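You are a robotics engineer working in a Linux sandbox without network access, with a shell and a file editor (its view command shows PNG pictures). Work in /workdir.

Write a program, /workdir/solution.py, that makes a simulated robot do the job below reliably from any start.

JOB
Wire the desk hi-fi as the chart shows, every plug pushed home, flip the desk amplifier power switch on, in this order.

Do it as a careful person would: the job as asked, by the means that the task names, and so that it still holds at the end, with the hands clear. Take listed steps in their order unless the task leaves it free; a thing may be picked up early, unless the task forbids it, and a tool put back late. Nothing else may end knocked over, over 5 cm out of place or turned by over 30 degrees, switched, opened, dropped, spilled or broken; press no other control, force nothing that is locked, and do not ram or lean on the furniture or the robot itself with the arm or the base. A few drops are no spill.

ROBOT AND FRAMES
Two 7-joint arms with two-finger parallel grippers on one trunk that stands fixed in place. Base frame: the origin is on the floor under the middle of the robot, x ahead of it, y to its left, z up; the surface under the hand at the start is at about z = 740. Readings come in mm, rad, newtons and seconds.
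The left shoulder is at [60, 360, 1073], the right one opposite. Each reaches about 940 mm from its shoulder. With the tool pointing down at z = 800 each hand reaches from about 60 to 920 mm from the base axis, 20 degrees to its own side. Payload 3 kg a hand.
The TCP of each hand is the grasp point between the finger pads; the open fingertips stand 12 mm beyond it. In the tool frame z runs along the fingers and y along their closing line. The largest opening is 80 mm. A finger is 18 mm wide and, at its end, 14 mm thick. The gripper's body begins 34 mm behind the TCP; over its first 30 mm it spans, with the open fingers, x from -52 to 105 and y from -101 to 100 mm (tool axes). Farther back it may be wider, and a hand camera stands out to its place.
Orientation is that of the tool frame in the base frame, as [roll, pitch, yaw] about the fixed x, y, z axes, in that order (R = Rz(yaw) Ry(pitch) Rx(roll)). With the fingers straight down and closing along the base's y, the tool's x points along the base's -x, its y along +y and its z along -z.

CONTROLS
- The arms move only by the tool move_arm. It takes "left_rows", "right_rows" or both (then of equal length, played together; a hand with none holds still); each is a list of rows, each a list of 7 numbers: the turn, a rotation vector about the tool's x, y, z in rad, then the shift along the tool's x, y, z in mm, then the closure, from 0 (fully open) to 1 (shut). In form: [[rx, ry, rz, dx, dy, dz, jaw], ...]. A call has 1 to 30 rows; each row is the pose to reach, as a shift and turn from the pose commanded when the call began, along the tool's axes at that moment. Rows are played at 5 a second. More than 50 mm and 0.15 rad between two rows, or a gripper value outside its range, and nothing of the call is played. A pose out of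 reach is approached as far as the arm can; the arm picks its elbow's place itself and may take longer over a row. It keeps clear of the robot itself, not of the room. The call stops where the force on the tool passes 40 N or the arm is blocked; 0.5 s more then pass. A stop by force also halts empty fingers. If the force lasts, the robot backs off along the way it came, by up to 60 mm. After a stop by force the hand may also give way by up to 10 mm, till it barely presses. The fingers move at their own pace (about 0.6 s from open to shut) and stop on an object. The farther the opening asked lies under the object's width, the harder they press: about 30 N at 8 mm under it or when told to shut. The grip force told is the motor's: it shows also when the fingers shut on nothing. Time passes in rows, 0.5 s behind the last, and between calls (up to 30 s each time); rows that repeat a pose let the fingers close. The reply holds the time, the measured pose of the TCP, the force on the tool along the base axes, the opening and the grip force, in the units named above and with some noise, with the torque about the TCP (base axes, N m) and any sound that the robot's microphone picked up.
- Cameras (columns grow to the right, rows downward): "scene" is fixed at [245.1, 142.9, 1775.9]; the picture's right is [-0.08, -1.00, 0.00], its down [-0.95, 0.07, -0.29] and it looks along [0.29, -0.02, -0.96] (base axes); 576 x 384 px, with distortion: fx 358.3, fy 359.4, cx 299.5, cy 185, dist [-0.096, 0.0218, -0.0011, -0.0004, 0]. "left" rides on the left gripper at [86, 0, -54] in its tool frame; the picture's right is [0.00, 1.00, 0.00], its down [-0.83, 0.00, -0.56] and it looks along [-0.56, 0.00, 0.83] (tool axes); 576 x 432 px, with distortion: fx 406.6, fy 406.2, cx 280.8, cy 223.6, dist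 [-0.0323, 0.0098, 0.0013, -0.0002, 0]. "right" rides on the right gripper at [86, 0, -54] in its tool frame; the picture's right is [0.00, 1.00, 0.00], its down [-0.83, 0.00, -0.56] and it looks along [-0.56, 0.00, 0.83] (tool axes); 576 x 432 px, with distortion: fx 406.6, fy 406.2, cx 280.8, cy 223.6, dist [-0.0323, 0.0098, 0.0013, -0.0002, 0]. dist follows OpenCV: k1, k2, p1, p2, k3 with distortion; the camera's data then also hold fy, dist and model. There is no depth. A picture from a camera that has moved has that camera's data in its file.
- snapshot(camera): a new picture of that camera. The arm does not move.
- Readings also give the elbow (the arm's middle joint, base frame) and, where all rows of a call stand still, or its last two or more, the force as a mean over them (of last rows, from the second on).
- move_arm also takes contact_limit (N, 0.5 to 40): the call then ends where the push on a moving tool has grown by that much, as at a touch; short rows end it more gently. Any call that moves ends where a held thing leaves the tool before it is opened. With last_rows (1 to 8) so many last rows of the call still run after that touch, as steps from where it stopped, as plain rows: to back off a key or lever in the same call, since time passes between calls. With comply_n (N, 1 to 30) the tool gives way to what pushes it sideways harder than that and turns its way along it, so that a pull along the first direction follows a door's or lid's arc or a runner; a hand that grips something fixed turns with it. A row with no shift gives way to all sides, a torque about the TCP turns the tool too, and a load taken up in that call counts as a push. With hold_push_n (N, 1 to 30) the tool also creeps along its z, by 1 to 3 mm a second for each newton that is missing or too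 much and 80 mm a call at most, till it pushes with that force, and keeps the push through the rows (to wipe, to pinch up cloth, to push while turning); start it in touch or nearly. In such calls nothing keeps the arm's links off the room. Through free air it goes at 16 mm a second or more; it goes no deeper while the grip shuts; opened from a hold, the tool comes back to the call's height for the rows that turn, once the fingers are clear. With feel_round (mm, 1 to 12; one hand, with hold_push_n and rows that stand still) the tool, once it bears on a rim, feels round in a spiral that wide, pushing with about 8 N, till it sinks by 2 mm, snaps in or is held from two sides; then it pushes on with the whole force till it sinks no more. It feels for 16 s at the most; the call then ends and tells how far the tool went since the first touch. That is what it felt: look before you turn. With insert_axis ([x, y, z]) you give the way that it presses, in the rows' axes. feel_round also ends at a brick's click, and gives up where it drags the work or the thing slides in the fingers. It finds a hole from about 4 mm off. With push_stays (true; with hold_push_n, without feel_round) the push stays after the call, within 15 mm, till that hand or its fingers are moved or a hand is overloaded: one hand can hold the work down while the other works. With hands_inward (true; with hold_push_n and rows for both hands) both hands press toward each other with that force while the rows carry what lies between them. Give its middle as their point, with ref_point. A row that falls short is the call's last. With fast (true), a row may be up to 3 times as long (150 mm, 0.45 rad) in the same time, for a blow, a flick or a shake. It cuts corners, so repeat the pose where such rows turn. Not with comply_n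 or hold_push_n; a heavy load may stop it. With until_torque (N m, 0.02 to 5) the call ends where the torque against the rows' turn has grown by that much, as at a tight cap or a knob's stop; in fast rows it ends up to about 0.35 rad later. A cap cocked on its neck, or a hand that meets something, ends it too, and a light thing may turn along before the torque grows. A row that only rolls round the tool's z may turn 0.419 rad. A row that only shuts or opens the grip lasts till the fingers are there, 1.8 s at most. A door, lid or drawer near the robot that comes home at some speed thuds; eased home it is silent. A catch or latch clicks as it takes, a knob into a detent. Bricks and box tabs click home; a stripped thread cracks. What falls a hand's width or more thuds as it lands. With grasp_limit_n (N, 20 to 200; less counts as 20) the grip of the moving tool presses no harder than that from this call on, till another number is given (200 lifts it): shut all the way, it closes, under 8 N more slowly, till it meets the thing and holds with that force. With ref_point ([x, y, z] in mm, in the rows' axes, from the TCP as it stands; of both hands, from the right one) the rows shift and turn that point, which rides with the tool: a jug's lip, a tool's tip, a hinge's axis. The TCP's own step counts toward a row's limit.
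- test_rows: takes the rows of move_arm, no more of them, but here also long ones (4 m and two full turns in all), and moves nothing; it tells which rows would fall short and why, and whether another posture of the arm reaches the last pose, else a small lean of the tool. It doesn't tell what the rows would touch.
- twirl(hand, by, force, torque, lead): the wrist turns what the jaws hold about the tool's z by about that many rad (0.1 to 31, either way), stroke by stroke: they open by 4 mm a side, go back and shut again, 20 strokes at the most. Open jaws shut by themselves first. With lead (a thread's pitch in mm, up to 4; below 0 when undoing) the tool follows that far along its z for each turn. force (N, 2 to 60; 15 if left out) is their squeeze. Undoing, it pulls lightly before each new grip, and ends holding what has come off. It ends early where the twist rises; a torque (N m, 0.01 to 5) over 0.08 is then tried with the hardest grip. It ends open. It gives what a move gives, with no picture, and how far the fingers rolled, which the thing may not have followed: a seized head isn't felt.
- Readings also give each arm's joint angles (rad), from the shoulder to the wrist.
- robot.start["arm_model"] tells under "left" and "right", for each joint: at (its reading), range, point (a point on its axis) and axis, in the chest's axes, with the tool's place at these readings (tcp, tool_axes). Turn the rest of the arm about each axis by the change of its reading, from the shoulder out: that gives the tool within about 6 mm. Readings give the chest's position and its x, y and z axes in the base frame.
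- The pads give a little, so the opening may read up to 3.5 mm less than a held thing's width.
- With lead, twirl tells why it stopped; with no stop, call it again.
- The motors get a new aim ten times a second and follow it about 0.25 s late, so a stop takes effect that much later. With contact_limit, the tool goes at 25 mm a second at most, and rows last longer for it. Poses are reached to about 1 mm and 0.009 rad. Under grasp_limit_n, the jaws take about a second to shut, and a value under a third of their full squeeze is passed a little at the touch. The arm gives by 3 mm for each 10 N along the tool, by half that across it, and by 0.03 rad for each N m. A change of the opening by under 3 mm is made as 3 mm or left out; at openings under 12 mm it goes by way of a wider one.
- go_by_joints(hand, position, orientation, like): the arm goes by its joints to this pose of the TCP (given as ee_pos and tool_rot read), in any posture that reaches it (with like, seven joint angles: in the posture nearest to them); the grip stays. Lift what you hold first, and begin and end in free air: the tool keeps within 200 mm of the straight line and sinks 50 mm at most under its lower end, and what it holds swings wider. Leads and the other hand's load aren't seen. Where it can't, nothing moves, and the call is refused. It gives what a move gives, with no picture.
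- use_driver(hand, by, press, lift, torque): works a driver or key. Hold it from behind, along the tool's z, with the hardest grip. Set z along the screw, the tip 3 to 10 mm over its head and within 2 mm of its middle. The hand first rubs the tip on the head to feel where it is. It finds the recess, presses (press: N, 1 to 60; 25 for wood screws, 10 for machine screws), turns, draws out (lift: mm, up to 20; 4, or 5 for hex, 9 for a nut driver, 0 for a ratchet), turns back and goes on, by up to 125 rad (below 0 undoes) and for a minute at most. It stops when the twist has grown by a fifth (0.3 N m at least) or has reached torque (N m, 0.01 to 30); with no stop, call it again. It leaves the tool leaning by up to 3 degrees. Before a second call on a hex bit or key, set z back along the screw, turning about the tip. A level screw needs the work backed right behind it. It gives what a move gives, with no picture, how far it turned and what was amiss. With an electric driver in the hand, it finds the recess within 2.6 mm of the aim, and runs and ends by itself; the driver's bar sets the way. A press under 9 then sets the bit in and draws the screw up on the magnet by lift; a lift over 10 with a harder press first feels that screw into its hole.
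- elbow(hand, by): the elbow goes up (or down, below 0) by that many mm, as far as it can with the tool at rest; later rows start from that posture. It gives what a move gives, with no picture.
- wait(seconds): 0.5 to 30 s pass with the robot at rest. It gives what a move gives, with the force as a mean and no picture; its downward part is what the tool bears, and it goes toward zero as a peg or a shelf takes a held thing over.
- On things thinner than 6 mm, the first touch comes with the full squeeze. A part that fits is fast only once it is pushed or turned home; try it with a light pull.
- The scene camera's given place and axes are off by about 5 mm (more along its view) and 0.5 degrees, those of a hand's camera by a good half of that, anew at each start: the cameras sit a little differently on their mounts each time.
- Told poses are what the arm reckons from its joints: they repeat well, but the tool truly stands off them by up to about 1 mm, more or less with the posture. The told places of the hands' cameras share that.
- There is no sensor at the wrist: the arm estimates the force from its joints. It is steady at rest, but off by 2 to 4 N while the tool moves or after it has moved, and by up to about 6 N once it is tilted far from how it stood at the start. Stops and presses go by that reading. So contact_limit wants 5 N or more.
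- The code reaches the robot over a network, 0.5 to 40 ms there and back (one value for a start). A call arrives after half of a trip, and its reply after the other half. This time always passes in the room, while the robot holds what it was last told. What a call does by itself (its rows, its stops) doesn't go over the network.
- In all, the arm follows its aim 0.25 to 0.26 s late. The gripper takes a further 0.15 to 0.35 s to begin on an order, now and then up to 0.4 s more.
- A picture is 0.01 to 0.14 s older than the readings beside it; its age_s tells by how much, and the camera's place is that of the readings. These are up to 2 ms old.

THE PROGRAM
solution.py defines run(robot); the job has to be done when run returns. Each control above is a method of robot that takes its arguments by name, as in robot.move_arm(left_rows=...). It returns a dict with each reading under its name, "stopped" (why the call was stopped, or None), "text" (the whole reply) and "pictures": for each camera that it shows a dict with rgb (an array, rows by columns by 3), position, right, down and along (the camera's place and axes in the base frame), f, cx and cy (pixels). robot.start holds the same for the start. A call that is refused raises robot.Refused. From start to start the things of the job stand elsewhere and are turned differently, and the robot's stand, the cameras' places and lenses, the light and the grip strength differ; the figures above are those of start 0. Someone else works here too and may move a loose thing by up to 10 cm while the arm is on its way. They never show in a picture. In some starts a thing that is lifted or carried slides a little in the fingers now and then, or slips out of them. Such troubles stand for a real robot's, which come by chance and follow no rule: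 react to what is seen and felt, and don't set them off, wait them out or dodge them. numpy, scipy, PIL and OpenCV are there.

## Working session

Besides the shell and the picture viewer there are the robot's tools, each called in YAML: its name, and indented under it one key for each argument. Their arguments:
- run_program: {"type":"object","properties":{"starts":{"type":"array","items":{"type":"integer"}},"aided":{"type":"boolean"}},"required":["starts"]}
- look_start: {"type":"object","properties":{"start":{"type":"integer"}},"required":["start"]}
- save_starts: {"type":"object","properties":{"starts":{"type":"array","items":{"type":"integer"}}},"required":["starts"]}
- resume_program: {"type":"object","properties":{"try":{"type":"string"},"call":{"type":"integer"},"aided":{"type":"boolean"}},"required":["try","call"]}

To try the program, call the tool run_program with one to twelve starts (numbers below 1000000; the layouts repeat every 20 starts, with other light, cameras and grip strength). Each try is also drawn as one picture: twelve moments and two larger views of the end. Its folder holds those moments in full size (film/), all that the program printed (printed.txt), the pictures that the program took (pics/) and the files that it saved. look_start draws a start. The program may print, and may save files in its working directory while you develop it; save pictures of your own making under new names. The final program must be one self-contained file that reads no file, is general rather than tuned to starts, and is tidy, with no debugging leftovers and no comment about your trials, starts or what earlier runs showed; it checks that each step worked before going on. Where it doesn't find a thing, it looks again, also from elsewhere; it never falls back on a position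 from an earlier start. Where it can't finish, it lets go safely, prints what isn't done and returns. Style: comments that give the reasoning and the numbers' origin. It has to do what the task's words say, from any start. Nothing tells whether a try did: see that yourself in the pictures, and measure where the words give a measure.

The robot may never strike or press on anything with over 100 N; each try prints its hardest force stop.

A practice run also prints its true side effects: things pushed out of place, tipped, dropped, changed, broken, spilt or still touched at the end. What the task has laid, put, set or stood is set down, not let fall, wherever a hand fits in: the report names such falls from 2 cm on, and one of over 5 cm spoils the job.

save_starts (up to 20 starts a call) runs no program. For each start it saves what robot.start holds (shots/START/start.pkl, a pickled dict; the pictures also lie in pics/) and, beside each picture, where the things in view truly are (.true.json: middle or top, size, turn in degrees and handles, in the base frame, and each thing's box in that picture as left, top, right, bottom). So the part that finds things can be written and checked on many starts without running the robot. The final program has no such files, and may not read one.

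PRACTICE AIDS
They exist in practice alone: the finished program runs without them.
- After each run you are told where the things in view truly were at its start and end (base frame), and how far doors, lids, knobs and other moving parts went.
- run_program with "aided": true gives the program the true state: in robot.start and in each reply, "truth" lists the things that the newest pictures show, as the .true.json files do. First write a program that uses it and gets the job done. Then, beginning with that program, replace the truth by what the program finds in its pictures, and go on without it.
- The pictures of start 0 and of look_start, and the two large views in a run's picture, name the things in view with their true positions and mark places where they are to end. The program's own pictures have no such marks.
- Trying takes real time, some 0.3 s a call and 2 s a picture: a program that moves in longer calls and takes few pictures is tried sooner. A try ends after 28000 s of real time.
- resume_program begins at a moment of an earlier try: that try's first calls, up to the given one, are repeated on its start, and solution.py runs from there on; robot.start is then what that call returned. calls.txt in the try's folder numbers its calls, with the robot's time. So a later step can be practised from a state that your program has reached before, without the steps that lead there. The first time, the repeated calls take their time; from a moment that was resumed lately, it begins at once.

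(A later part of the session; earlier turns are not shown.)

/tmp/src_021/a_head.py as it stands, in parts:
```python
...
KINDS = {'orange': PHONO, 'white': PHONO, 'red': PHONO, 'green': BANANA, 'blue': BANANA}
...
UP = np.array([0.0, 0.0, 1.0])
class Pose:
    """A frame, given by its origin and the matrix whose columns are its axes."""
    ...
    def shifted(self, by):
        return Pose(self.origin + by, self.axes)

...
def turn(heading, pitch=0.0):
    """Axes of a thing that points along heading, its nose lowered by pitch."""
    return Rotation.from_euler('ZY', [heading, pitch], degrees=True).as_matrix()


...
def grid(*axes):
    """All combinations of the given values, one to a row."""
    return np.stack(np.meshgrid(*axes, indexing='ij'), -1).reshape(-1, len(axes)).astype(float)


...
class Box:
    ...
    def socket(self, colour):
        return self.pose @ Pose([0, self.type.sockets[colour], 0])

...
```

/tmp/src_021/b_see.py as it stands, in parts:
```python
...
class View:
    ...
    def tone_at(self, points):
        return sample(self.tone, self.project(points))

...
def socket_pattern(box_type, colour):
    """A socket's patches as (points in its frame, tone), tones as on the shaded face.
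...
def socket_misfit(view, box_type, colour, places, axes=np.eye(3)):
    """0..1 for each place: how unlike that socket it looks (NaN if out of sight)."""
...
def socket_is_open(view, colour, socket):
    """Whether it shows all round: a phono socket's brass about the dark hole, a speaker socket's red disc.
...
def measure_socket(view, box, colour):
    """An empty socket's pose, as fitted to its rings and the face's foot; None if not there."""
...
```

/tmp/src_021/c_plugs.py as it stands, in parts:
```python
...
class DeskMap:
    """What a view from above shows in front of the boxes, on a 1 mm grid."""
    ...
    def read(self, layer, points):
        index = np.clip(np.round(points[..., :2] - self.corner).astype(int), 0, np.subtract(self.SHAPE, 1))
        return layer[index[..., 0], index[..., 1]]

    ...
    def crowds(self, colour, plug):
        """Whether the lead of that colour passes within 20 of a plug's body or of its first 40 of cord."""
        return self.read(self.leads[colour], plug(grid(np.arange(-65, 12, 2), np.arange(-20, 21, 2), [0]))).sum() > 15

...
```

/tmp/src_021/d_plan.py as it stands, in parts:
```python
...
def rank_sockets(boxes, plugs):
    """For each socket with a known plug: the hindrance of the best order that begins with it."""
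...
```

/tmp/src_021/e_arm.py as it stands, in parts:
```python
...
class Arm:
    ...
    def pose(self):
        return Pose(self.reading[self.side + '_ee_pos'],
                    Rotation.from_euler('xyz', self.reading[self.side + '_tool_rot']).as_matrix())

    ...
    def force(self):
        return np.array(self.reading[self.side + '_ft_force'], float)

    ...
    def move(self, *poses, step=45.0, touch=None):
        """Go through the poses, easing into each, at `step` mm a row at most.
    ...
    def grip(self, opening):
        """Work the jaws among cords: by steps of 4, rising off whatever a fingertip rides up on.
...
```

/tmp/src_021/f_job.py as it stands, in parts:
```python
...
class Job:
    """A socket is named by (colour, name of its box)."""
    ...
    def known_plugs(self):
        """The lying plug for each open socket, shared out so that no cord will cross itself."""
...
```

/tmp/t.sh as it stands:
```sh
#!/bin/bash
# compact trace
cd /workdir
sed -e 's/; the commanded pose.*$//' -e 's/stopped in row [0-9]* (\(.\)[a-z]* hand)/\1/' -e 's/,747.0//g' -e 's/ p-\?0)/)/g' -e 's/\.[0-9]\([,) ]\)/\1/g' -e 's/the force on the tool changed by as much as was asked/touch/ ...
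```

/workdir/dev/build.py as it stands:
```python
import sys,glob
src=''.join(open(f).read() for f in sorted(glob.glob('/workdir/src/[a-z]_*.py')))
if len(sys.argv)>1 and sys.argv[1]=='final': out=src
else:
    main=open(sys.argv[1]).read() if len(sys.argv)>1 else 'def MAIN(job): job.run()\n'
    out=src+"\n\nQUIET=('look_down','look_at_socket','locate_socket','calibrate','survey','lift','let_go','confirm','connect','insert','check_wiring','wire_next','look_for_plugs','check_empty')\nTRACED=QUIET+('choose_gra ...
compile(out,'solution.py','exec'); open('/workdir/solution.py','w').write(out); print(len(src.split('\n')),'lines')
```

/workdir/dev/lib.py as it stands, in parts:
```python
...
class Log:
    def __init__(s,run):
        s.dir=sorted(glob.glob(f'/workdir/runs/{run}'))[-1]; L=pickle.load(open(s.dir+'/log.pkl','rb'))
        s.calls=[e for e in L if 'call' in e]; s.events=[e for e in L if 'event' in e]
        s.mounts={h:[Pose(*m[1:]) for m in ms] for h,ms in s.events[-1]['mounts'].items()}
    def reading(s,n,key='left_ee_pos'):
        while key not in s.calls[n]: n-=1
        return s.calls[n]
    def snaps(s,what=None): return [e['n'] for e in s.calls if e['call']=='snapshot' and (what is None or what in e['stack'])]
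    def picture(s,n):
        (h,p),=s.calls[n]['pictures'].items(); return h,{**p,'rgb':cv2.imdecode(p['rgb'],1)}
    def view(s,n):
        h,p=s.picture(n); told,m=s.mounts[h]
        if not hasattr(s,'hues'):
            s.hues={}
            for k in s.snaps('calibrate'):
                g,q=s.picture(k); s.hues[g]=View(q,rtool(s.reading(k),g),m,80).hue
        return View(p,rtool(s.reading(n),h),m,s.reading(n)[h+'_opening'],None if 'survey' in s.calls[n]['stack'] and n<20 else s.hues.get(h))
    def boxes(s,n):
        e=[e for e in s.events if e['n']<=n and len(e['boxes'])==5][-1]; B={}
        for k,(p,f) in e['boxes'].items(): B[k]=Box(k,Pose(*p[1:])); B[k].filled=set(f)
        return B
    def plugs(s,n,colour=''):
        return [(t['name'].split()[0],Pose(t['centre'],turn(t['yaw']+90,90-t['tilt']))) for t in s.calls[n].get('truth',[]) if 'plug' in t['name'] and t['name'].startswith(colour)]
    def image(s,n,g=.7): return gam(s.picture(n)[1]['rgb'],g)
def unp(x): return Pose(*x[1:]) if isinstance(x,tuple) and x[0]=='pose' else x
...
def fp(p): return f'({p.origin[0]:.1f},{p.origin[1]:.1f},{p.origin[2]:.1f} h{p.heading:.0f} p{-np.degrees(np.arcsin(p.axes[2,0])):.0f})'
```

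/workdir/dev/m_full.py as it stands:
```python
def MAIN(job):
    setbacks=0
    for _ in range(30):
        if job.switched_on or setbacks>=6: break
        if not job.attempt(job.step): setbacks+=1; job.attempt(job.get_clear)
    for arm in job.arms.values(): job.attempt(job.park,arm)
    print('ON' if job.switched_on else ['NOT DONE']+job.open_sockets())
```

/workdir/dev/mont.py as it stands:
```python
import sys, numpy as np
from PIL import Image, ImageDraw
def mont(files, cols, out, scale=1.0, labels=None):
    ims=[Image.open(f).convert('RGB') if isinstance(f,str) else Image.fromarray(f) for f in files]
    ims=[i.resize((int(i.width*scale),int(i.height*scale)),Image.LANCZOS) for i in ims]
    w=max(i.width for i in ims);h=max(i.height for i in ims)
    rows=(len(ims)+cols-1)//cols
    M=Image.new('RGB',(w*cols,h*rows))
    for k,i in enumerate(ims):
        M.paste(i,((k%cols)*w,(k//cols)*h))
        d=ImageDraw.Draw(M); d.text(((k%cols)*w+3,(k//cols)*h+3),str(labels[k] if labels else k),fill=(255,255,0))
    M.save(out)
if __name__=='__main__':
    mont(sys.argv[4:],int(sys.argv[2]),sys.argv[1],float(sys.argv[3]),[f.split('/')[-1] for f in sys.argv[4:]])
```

resume_program:
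  try: "021_start36"
  call: 404
  aided: true

```text
start 36: the program ran to its end; ended at 577 s after 5 calls; force stops 0; side effects: set dac tipped; set red lead is still touched; picture: runs/022_start36/film.png
truly, at the start (base frame, mm): orange digital lead middle [436.0, 424.0, 743.0]; orange phono plug middle [516.0, 372.0, 747.0], turned -92.0 degrees; white signal lead middle [445.0, 231.0, 744.0]; white phono plug middle [499.0, 307.0, 747.0], turned -65.0 degrees; white phono plug middle [538.0, 227.0, 747.0], turned -62.0 degrees; red signal lead middle [485.0, 160.0, 745.0]; red phono plug middle [577.0, 178.0, 747.0], turned -108.0 degrees; red phono plug middle [549.0, 92.0, 747.0], turned -108.0 degrees; blue speaker lead middle [403.0, 286.0, 743.0]; blue banana plug middle [569.0, 557.0, 747.0], turned -94.0 degrees; blue banana plug middle [528.0, -6.0, 747.0], turned -94.0 degrees; green speaker lead middle [442.0, -162.0, 743.0]; green banana plug middle [552.0, -127.0, 747.0], turned -104.0 degrees; green banana plug middle [524.0, -244.0, 747.0], turned -104.0 degrees; desk amplifier power switch middle [671.0, -73.0, 820.0], turned to -0.0 degrees (shut 0.0, open 36.0); right desk speaker middle [706.0, -208.0, 835.0], turned -85.0 degrees
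truly, at the end (base frame, mm): orange digital lead middle [563.0, 309.0, 861.0]; orange phono plug middle [627.0, 352.0, 776.0], turned -89.0 degrees; orange phono plug middle [613.0, 256.0, 901.0], turned -91.0 degrees; white signal lead middle [551.0, 166.0, 911.0]; white phono plug middle [613.0, 208.0, 902.0], turned -83.0 degrees; white phono plug middle [575.0, 185.0, 955.0], turned -27.0 degrees; red signal lead middle [573.0, 118.0, 872.0]; red phono plug middle [615.0, 166.0, 903.0], turned -79.0 degrees; red phono plug middle [629.0, 74.0, 777.0], turned -90.0 degrees; blue speaker lead middle [461.0, 274.0, 750.0]; blue banana plug middle [625.0, 537.0, 776.0], turned -76.0 degrees; blue banana plug middle [634.0, 6.0, 776.0], turned -89.0 degrees; green speaker lead middle [533.0, -142.0, 763.0]; green banana plug middle [636.0, -69.0, 776.0], turned -89.0 degrees; green banana plug middle [619.0, -216.0, 776.0], turned -86.0 degrees; desk amplifier power switch middle [671.0, -73.0, 820.0], turned to -0.0 degrees (shut 0.0, open 36.0)
truly, parts that move: desk amplifier power switch turns from 0 (shut) to 36 (open) degrees: -0 at the start, -0 to -0 on the way, -0 at the end
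open [581. 198. 792.] 15 79.5 [-3.3  1.3 -8.8]
rise False [582. 198. 941.] 16 79.8 [  1.1   1.8 -12.9]
calls 5 robot time 576.6 real 33
```

```bash
cd /workdir && python3 - <<'E'
exec(open('/workdir/dev/lib.py').read())
L=Log('022_start36')
mont([L.image(k)[::-1,::-1].copy() for k in L.snaps()],3,'view/a.png',.9,[str(n) for n in L.snaps()])
F={}
for r in sorted(glob.glob('runs/021*')):
    if r.endswith('36'): continue
    L=Log(r[5:])
    for n in L.snaps():
        h=L.picture(n)[0] if 0 else list(L.calls[n]['pictures'])[0]; F.setdefault(L.calls[n]['stack'][-1],[]).append(L.reading(n)[h+'_ft_force'])
    for e in L.events:
        if e['event'] in('let_go','lift'): F.setdefault(e['event'],[]).append(L.reading(e['n'])[e['side']+'_ft_force'])
for k,v in F.items(): v=np.array(v); print(k,len(v),v.min(0),v.max(0),v.std(0).round(1))
E
```

```text
Traceback (most recent call last):
  File "<stdin>", line 2, in <module>
  File "<string>", line 23, in __init__
IndexError: list index out of range
```

View /workdir/view/a.png

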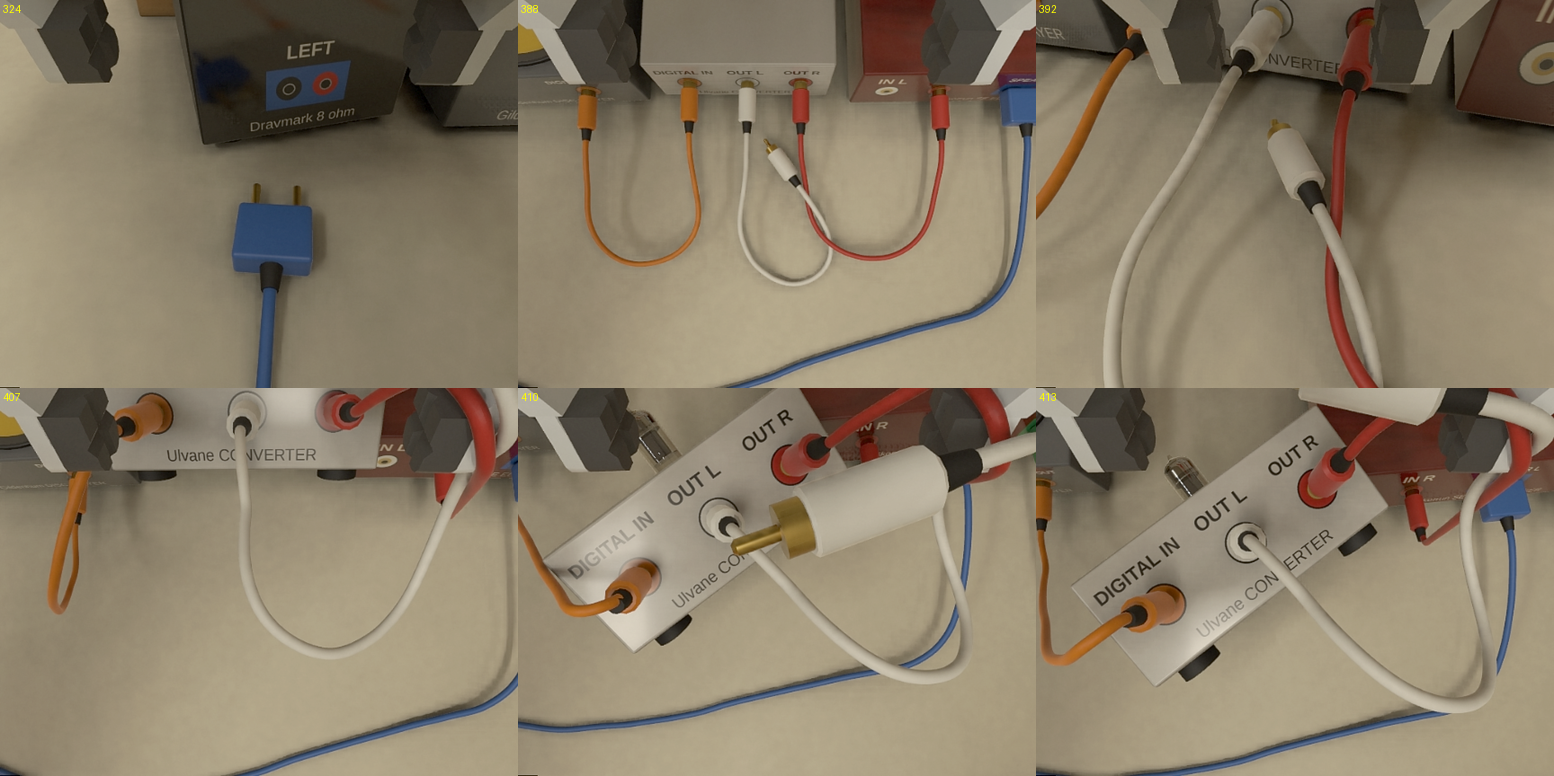

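```bash
cd /workdir && sed -i "s/        s.mounts={h:\[Pose(\*m\[1:\]) for m in ms\] for h,ms in s.events\[-1\]\['mounts'\].items()}/        s.mounts={h:[Pose(*m[1:]) for m in ms] for h,ms in s.events[-1]['mounts'].items()} if s.events else None/" dev/lib.py && python3 - <<'E'
exec(open('/workdir/dev/lib.py').read())
L=Log('022_start36')
mont([L.image(k)[::-1,::-1].copy() for k in L.snaps()],3,'view/a.png',.9,[str(n) for n in L.snaps()])
F={}
for r in sorted(glob.glob('runs/021*')):
    if r.endswith('36'): continue
    L=Log(r[5:])
    for n in L.snaps():
        h=list(L.calls[n]['pictures'])[0]; F.setdefault(L.calls[n]['stack'][-1],[]).append(L.reading(n)[h+'_ft_force'])
    for e in L.events:
        if e['event'] in('let_go','lift'): F.setdefault(e['event'],[]).append(L.reading(e['n'])[e['side']+'_ft_force'])
for k,v in F.items(): v=np.array(v); print(k,len(v),v.min(0),v.max(0),v.std(0).round(1))
E
```

```text
survey 22 [-1.6 -1.2 -1.6] [2.3 1.8 2.2] [0.9 0.8 1. ]
calibrate 22 [-2.3 -3.  -1.7] [1.5 2.8 4.9] [1.1 1.3 1.2]
look_down 218 [-3.8 -2.9 -3.1] [3.3 4.5 3.8] [1.1 1.4 1.1]
look_at_socket 350 [-3.6 -2.6 -2.2] [3.9 3.2 4.7] [1.1 1.  1.2]
take 121 [-2.4 -3.2 -2.6] [3.  2.7 3.3] [1.1 1.1 1.2]
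measure_hold 102 [-2.5 -2.4 -3.2] [2.6 3.3 2.7] [1.1 1.1 1. ]
lift 114 [-3.1 -2.1 -3.9] [2.7 4.  2.9] [1.2 1.1 1.2]
let_go 111 [-2.5 -1.8 -3. ] [3.3 2.9 3.3] [1.  1.  1.2]
```

View /workdir/view/a.png

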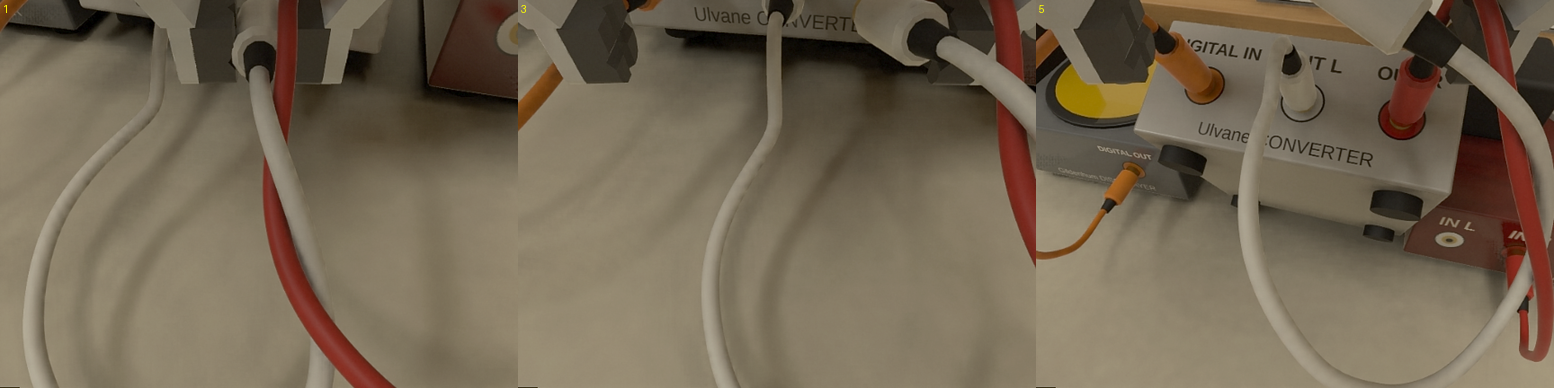

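```bash
cd /workdir && cat > /tmp/m1.py <<'E'
def MAIN(job):
    a=job.arm
    def say(t): print(t,a.pose.origin.round(0),round(a.pose.heading),a.opening,a.force)
    def rise():
        t=a.move(a.pose.shifted(UP*(800-a.pose.origin[2])),step=10,touch=5); say(f'rise {t}'); a.view(); return t or a.force[2]<-4
    def down(z): a.move(a.pose.shifted(UP*(z-a.pose.origin[2])),step=10,touch=15); say('down')
    down(762); a.grip(25); say('open'); a.view()
    if not rise(): return
    down(758); a.grip(50); say('open'); a.view()
    if not rise(): return
    down(758); a.move(a.pose.shifted([0,-12,0]),step=10); say('aside'); a.view()
    if not rise(): return
E
python3 dev/resume.py 021_start36 404 /tmp/m1.py; python3 - <<'E'
exec(open('/workdir/dev/lib.py').read())
L=Log('021_start36')
print([(L.calls[n]['left_opening'],L.calls[n]['left_grasp_force']) for n in range(396,403)])
for r in ('021_start35','021_start27','021_start20','021_start16'):
    L=Log(r)
    for e in [e for e in L.events if e['event']=='take'][:2]:
        h=e['side']; print([(L.calls[n][h+'_opening'],L.calls[n][h+'_grasp_force']) for n in range(e['n']-3,e['n']+1)])
    for c in L.calls:
        if 'left the tool' in (c.get('stopped') or ''): print('LEFT',r,c['n'],[(L.calls[n]['right_opening'],L.calls[n]['right_grasp_force']) for n in range(c['n']-3,c['n']+1)])
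E
```

```text
1697 lines
[(33.0, 0.4), (29.1, 0.1), (25.2, 0.0), (21.3, 0.9), (17.4, 1.0), (12.3, 39.9), (12.3, 39.9)]
[(38.1, 0.1), (34.0, 0.2), (32.6, 19.8), (32.3, 41.4)]
[(22.1, 0.0), (18.0, 0.1), (13.9, 0.0), (12.2, 42.9)]Traceback (most recent call last):
  File "<stdin>", line 9, in <module>
KeyError: 'right_opening'
```

resume_program:
  try: "021_start36"
  call: 404
  aided: true

```text
start 36: the program ran to its end; ended at 590 s after 18 calls; force stops 0; side effects: none; picture: runs/023_start36/film.png
truly, at the start (base frame, mm): orange digital lead middle [436.0, 424.0, 743.0]; orange phono plug middle [516.0, 372.0, 747.0], turned -92.0 degrees; white signal lead middle [445.0, 231.0, 744.0]; white phono plug middle [499.0, 307.0, 747.0], turned -65.0 degrees; white phono plug middle [538.0, 227.0, 747.0], turned -62.0 degrees; red signal lead middle [485.0, 160.0, 745.0]; red phono plug middle [577.0, 178.0, 747.0], turned -108.0 degrees; red phono plug middle [549.0, 92.0, 747.0], turned -108.0 degrees; blue speaker lead middle [403.0, 286.0, 743.0]; blue banana plug middle [569.0, 557.0, 747.0], turned -94.0 degrees; blue banana plug middle [528.0, -6.0, 747.0], turned -94.0 degrees; green speaker lead middle [442.0, -162.0, 743.0]; green banana plug middle [552.0, -127.0, 747.0], turned -104.0 degrees; green banana plug middle [524.0, -244.0, 747.0], turned -104.0 degrees; desk amplifier power switch middle [671.0, -73.0, 820.0], turned to -0.0 degrees (shut 0.0, open 36.0); right desk speaker middle [706.0, -208.0, 835.0], turned -85.0 degrees
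truly, at the end (base frame, mm): orange digital lead middle [545.0, 313.0, 765.0]; orange phono plug middle [627.0, 352.0, 776.0], turned -89.0 degrees; orange phono plug middle [625.0, 274.0, 776.0], turned -90.0 degrees; white signal lead middle [531.0, 209.0, 755.0]; white phono plug middle [624.0, 230.0, 777.0], turned -95.0 degrees; white phono plug middle [584.0, 205.0, 758.0], turned -56.0 degrees; red signal lead middle [546.0, 131.0, 764.0]; red phono plug middle [622.0, 186.0, 775.0], turned -91.0 degrees; red phono plug middle [629.0, 74.0, 776.0], turned -90.0 degrees; blue speaker lead middle [461.0, 274.0, 750.0]; blue banana plug middle [625.0, 537.0, 776.0], turned -76.0 degrees; blue banana plug middle [634.0, 6.0, 776.0], turned -89.0 degrees; green speaker lead middle [533.0, -142.0, 763.0]; green banana plug middle [636.0, -69.0, 776.0], turned -89.0 degrees; green banana plug middle [619.0, -216.0, 776.0], turned -86.0 degrees; desk amplifier power switch middle [671.0, -73.0, 820.0], turned to -0.0 degrees (shut 0.0, open 36.0)
truly, parts that move: desk amplifier power switch turns from 0 (shut) to 36 (open) degrees: -0 at the start, -0 to -0 on the way, -0 at the end
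down [584. 198. 763.] 16 13.5 [ 0.7 -1.1 -0.2]
open [583. 197. 763.] 16 24.6 [ 0.1 -1.2 -0.5]
rise True [583. 197. 773.] 16 24.6 [-0.1 -0.5 -2.4]
down [583. 197. 758.] 16 24.6 [-1.2 -0.8  0.7]
open [584. 197. 759.] 16 51.0 [-0.4 -1.8  0.7]
rise False [583. 197. 799.] 16 51.0 [ 0.   0.2 -1.5]
calls 18 robot time 589.5 real 64
```

```bash
cd /workdir && /tmp/t.sh 021_start16 | cut -c1-150 | head -9; python3 - <<'E'
exec(open('/workdir/dev/lib.py').read())
L=Log('021_start20')
for n in range(352,398):
    r=L.calls[n]
    if 'left_ee_pos' in r and (n<372 or n>383): print(n,r['stack'][-1],r['left_ee_pos'],r['left_opening'],r['left_ft_force'],[fp(p) for c,p in L.plugs(n,'blue') if p.origin[1]>300] if r['call']=='snapshot' else '')
print(fp(L.boxes(366)['left speaker'].pose), [ (e['n'],fp(unp(e['out']))) for e in L.events if e['event'] in('measure_hold',) and 350<e['n']<400 and e['out']])
N=[n for n in L.snaps() if 350<=n<=392]+[461,472,505]
N=[n for n in N if n in L.snaps()]
mont([L.image(k)[::-1,::-1].copy() for k in N[:9]],3,'view/a.png',.75,[str(n) for n in N[:9]])
E
```

```text
#23 CG white P(538,227 h28) amplifier -> G(c6 (h28 p22) o30 F) | push [1 5 7 11 14 14 15 3] True | 
#56 CG red P(566,174 h-10) converter -> G(c0 (h-10 p22) o30 F) | push [-1 3 9 10 10 10 3] True | 
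#93 CG red P(553,83 h-31) amplifier -> G(c8 (h-31 p22) o30 F) | push [1 6 8 10 10 1] True | 
#124 CG white P(502,286 h74) converter -> G(c0 (h74 p22) o30 F) | push [-2 2 8 10 14 14 14 3] True | 
#157 CG orange P(515,372 h-1) converter -> G(c0 (h-1 p22) o30 F) | push [1 6 8 12 16 15 14 4] True | 
#190 CG orange P(510,428 h64) player -> G(c0 (h64 p22) o30 F) | push [0 6 9 11 10 0] True | 
#221 CG blue P(569,557 h-4) left speaker -> G(c8 (h-4 p27) o48 F) | push [-1 3 6 8 11 14 15 2] True | 
#256 CG blue P(528,-5 h-4) amplifier -> G(c0 (h-4 p27) o48 F) | push [-1 3 8 10 10 9 1] True | 
352 look_at_socket [588.9, 497.9, 836.7] 79.9 [0.0, -1.5, 0.3] 
354 take [450.6, 466.8, 807.9] 49.8 [-0.1, -0.6, 0.1] 
356 take [450.8, 466.8, 808.0] 49.8 [0.0, -0.6, 0.1] 
357 take [451.7, 465.7, 773.3] 49.8 [0.3, -0.5, 1.4] 
358 take [450.9, 466.1, 755.2] 49.8 [-0.6, -0.4, 0.5] 
359 take [450.9, 466.2, 755.1] 45.9 [-0.1, -0.5, 0.5] 
360 take [450.9, 466.2, 755.1] 41.9 [-0.3, -0.6, 0.4] 
361 take [450.9, 466.2, 755.1] 38.0 [-0.3, -0.5, 0.5] 
362 take [450.9, 466.3, 755.1] 34.0 [-0.2, -0.5, 0.5] 
363 take [450.9, 466.2, 755.1] 32.7 [-0.2, -0.6, 0.5] 
364 take [450.9, 466.2, 755.1] 32.3 [-0.1, -0.5, 0.5] 
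365 lift [450.7, 466.4, 808.2] 32.3 [-0.2, 0.0, -0.5] 
366 measure_hold [548.7, 494.7, 820.0] 32.3 [-0.7, 0.0, 0.1] 
368 feel_in [578.7, 494.0, 781.4] 32.3 [0.9, -0.6, 1.2] 
369 feel_in [592.6, 493.6, 781.5] 32.3 [0.8, -0.7, 0.2] 
370 feel_in [600.6, 493.8, 781.5] 32.3 [-0.4, -1.2, -0.1] 
371 feel_in [607.5, 491.1, 784.2] 31.4 [-10.1, 1.1, 2.7] 
384 push [624.9, 490.2, 784.2] 31.4 [-12.0, -1.8, -2.0] 
385 push [625.9, 490.8, 784.9] 31.4 [-16.2, -1.3, 0.1] 
386 push [627.2, 491.0, 784.5] 31.7 [-20.7, -0.6, 0.5] 
387 push [627.5, 490.9, 784.4] 31.4 [-27.6, -0.9, 0.6] 
388 push [625.9, 490.4, 785.4] 31.4 [0.8, 0.0, 1.0] 
389 insert [601.0, 490.0, 785.4] 31.4 [1.8, -1.8, 4.5] 
390 look_at_socket [595.5, 494.2, 835.7] 31.4 [0.3, -0.1, -0.5] 
392 measure_hold [549.2, 509.0, 819.8] 31.4 [-0.4, -1.5, -0.5] 
394 set_down [451.4, 467.1, 785.7] 31.4 [1.3, 1.2, 3.0] 
395 set_down [452.2, 464.7, 776.4] 31.4 [6.7, -1.4, 9.2] 
396 set_down [451.5, 465.3, 772.4] 31.4 [5.1, -2.3, 8.1] 
397 set_down [450.7, 465.8, 772.3] 31.4 [4.8, -2.4, 7.8] 
(648.6,494.4,776.3 h0 p-0) [(367, '(-15.5,0.0,14.8 h0 p-29)')]
```

View /workdir/view/a.png

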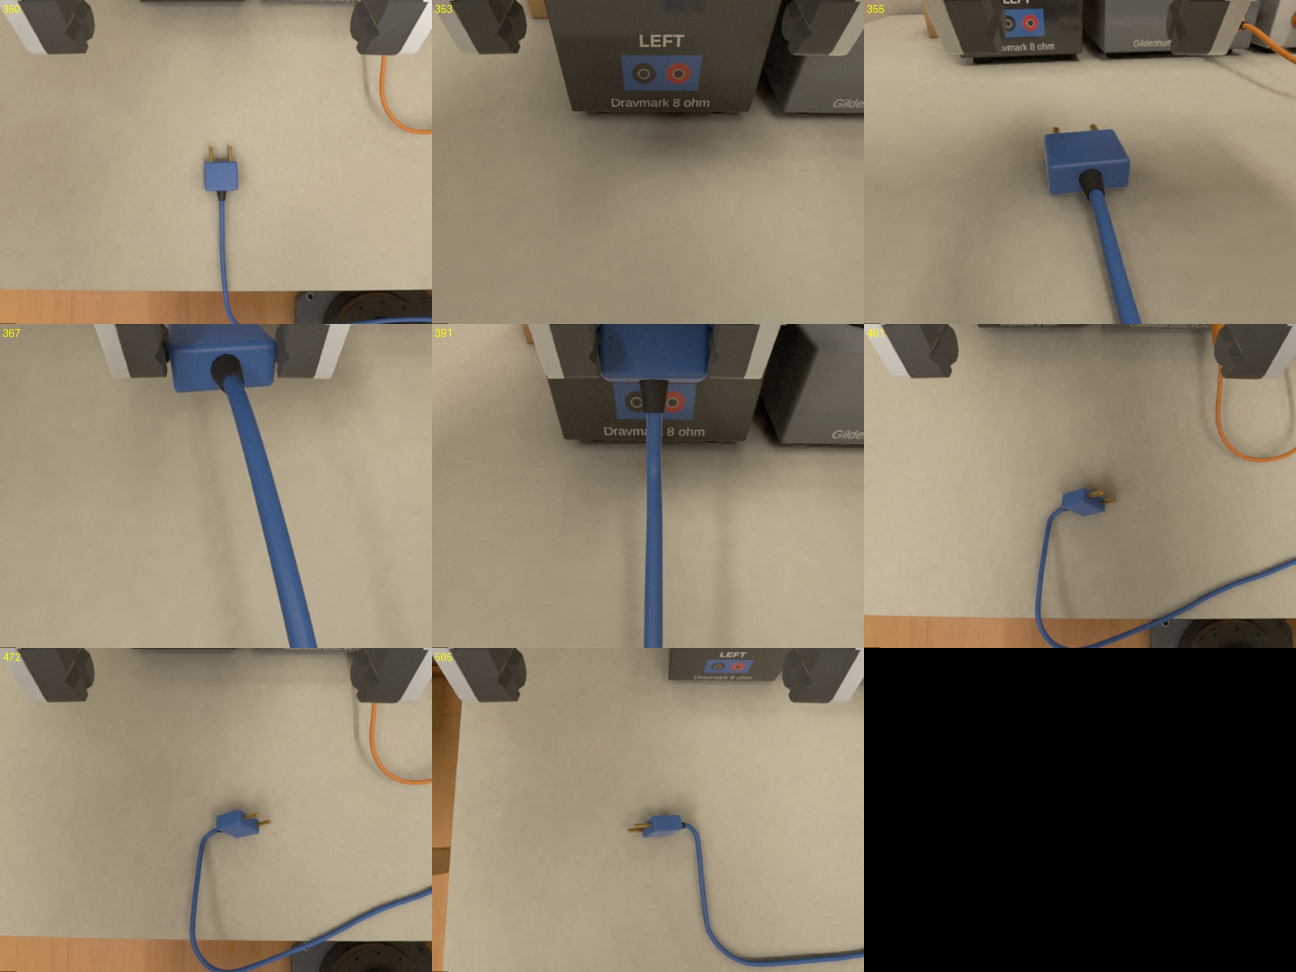

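```bash
cd /workdir && python3 - <<'E'
exec(open('/workdir/dev/lib.py').read())
L=Log('021_start36')
for n in [k for k in L.snaps() if 322<k<331 or 350<k<358]:
    if L.calls[n]['stack'][-1]!='look_at_socket': continue
    box=L.boxes(n-2)['left speaker']; v=L.view(n); s=box.socket('blue')
    places = s.origin + grid(np.arange(-16, 17), np.arange(-16, 17), [0])
    m=np.nan_to_num(socket_misfit(v, box.type,'blue', places, s.axes), nan=1.0)
    T=Pose([634.7,540.5,776.3],turn(14))
    print(n,fp(s),m.min().round(2),places[m.argmin()],measure_socket(v,box,'blue') and 1,socket_misfit(v,box.type,'blue',T.origin[None],T.axes),socket_is_open(v,'blue',T),[v.tone_at(T(p)).mean(0).round(2) for p,_ in socket_pattern(box.type,'blue')] if n<326 else '')
for run,ns in (('021_start36',(21,22,60,61)),('021_start16',(21,22))):
  L=Log(run)
  for e in [e for e in L.events if e['event']=='look_down' and e['n']<63]:
    n=e['n']; B=L.boxes(n); v=L.view(n); d=DeskMap(v,B,v.camera.origin)
    o=[(c,int(p.origin[1]),k,int(d.read(d.leads[k], p(grid(np.arange(-65, 12, 2), np.arange(-20, 21, 2), [0]))).sum())) for c in KINDS for p in d.plugs(c) for k in KINDS if k!=c and d.crowds(k,p)]
    j=Job.__new__(Job); j.boxes=B; j.loose={c:[unp(p) for p in l] for c,l in e['loose'].items()}
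    print(run,n,o,{k[0][0]+k[1][0]:round(x,1) for k,x in rank_sockets(B,j.known_plugs()).items()} if n>17 else '')
E
```

```text
324 (630.0,562.0,776.3 h-0 p-0) 0.5 [638.  556.  776.3] None [0.27155563] True [array([-0.42,  0.64, -0.9 ], dtype=float32), array([-0.42,  0.63, -0.98], dtype=float32), array([ 0.97, -0.1 , -1.09], dtype=float32), array([ 0.03, -0.06, -1.51], dtype=float32), array([ 0.09, -0.19, -1.75], dtype=float32)]
326 (630.0,562.0,776.3 h-0 p-0) 0.52 [636.  558.  776.3] None [0.20920926] True 
328 (630.0,562.0,776.3 h-0 p-0) 0.51 [636.  557.  776.3] None [0.22957948] True 
330 (630.0,562.0,776.3 h-0 p-0) 0.48 [639.  556.  776.3] None [0.14060076] False 
353 (644.4,548.7,776.3 h-0 p-0) 0.11 [636.44436154 541.6760572  776.3       ] 1 [0.1492934] True 
021_start36 12 [] 
021_start36 15 [('white', 226, 'red', 31)] 
021_start36 19 [] {'op': np.float64(1.5), 'oc': np.float64(1.7), 'wc': np.float64(1.3), 'wa': np.float64(1.8), 'rc': np.float64(0.4), 'ra': np.float64(0.0), 'ga': np.float64(0.1), 'gr': np.float64(0.0), 'bl': np.float64(0.0), 'ba': np.float64(0.0)}
021_start36 22 [] {'op': np.float64(1.5), 'oc': np.float64(1.7), 'wc': np.float64(1.3), 'wa': np.float64(1.7), 'rc': np.float64(0.4), 'ra': np.float64(0.0), 'ga': np.float64(0.1), 'gr': np.float64(0.0), 'bl': np.float64(0.0), 'ba': np.float64(0.0)}
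021_start36 61 [('white', 227, 'red', 36)] {'op': np.float64(1.5), 'oc': np.float64(1.7), 'wc': np.float64(1.3), 'wa': np.float64(1.4), 'rc': np.float64(0.4), 'ra': np.float64(0.0), 'ga': np.float64(0.0), 'gr': np.float64(0.0), 'bl': np.float64(2.5)}
021_start16 12 [] 
021_start16 15 [('white', 227, 'red', 34)] 
021_start16 19 [] {'op': np.float64(1.6), 'oc': np.float64(1.7), 'wc': np.float64(1.4), 'wa': np.float64(1.2), 'rc': np.float64(0.4), 'ra': np.float64(0.1), 'ga': np.float64(0.2), 'gr': np.float64(0.1), 'bl': np.float64(0.1), 'ba': np.float64(0.1)}
021_start16 23 [('white', 227, 'red', 41)] {'op': np.float64(1.6), 'oc': np.float64(1.7), 'wc': np.float64(1.4), 'wa': np.float64(1.2), 'rc': np.float64(0.4), 'ra': np.float64(0.1), 'ga': np.float64(0.2), 'gr': np.float64(0.1), 'bl': np.float64(0.1), 'ba': np.float64(0.1)}
021_start16 56 [] {'op': np.float64(2.9), 'oc': np.float64(2.5), 'wc': np.float64(1.7), 'rc': np.float64(1.3), 'ra': np.float64(1.3), 'ga': np.float64(1.4), 'gr': np.float64(1.3), 'bl': np.float64(1.3), 'ba': np.float64(1.3)}
```

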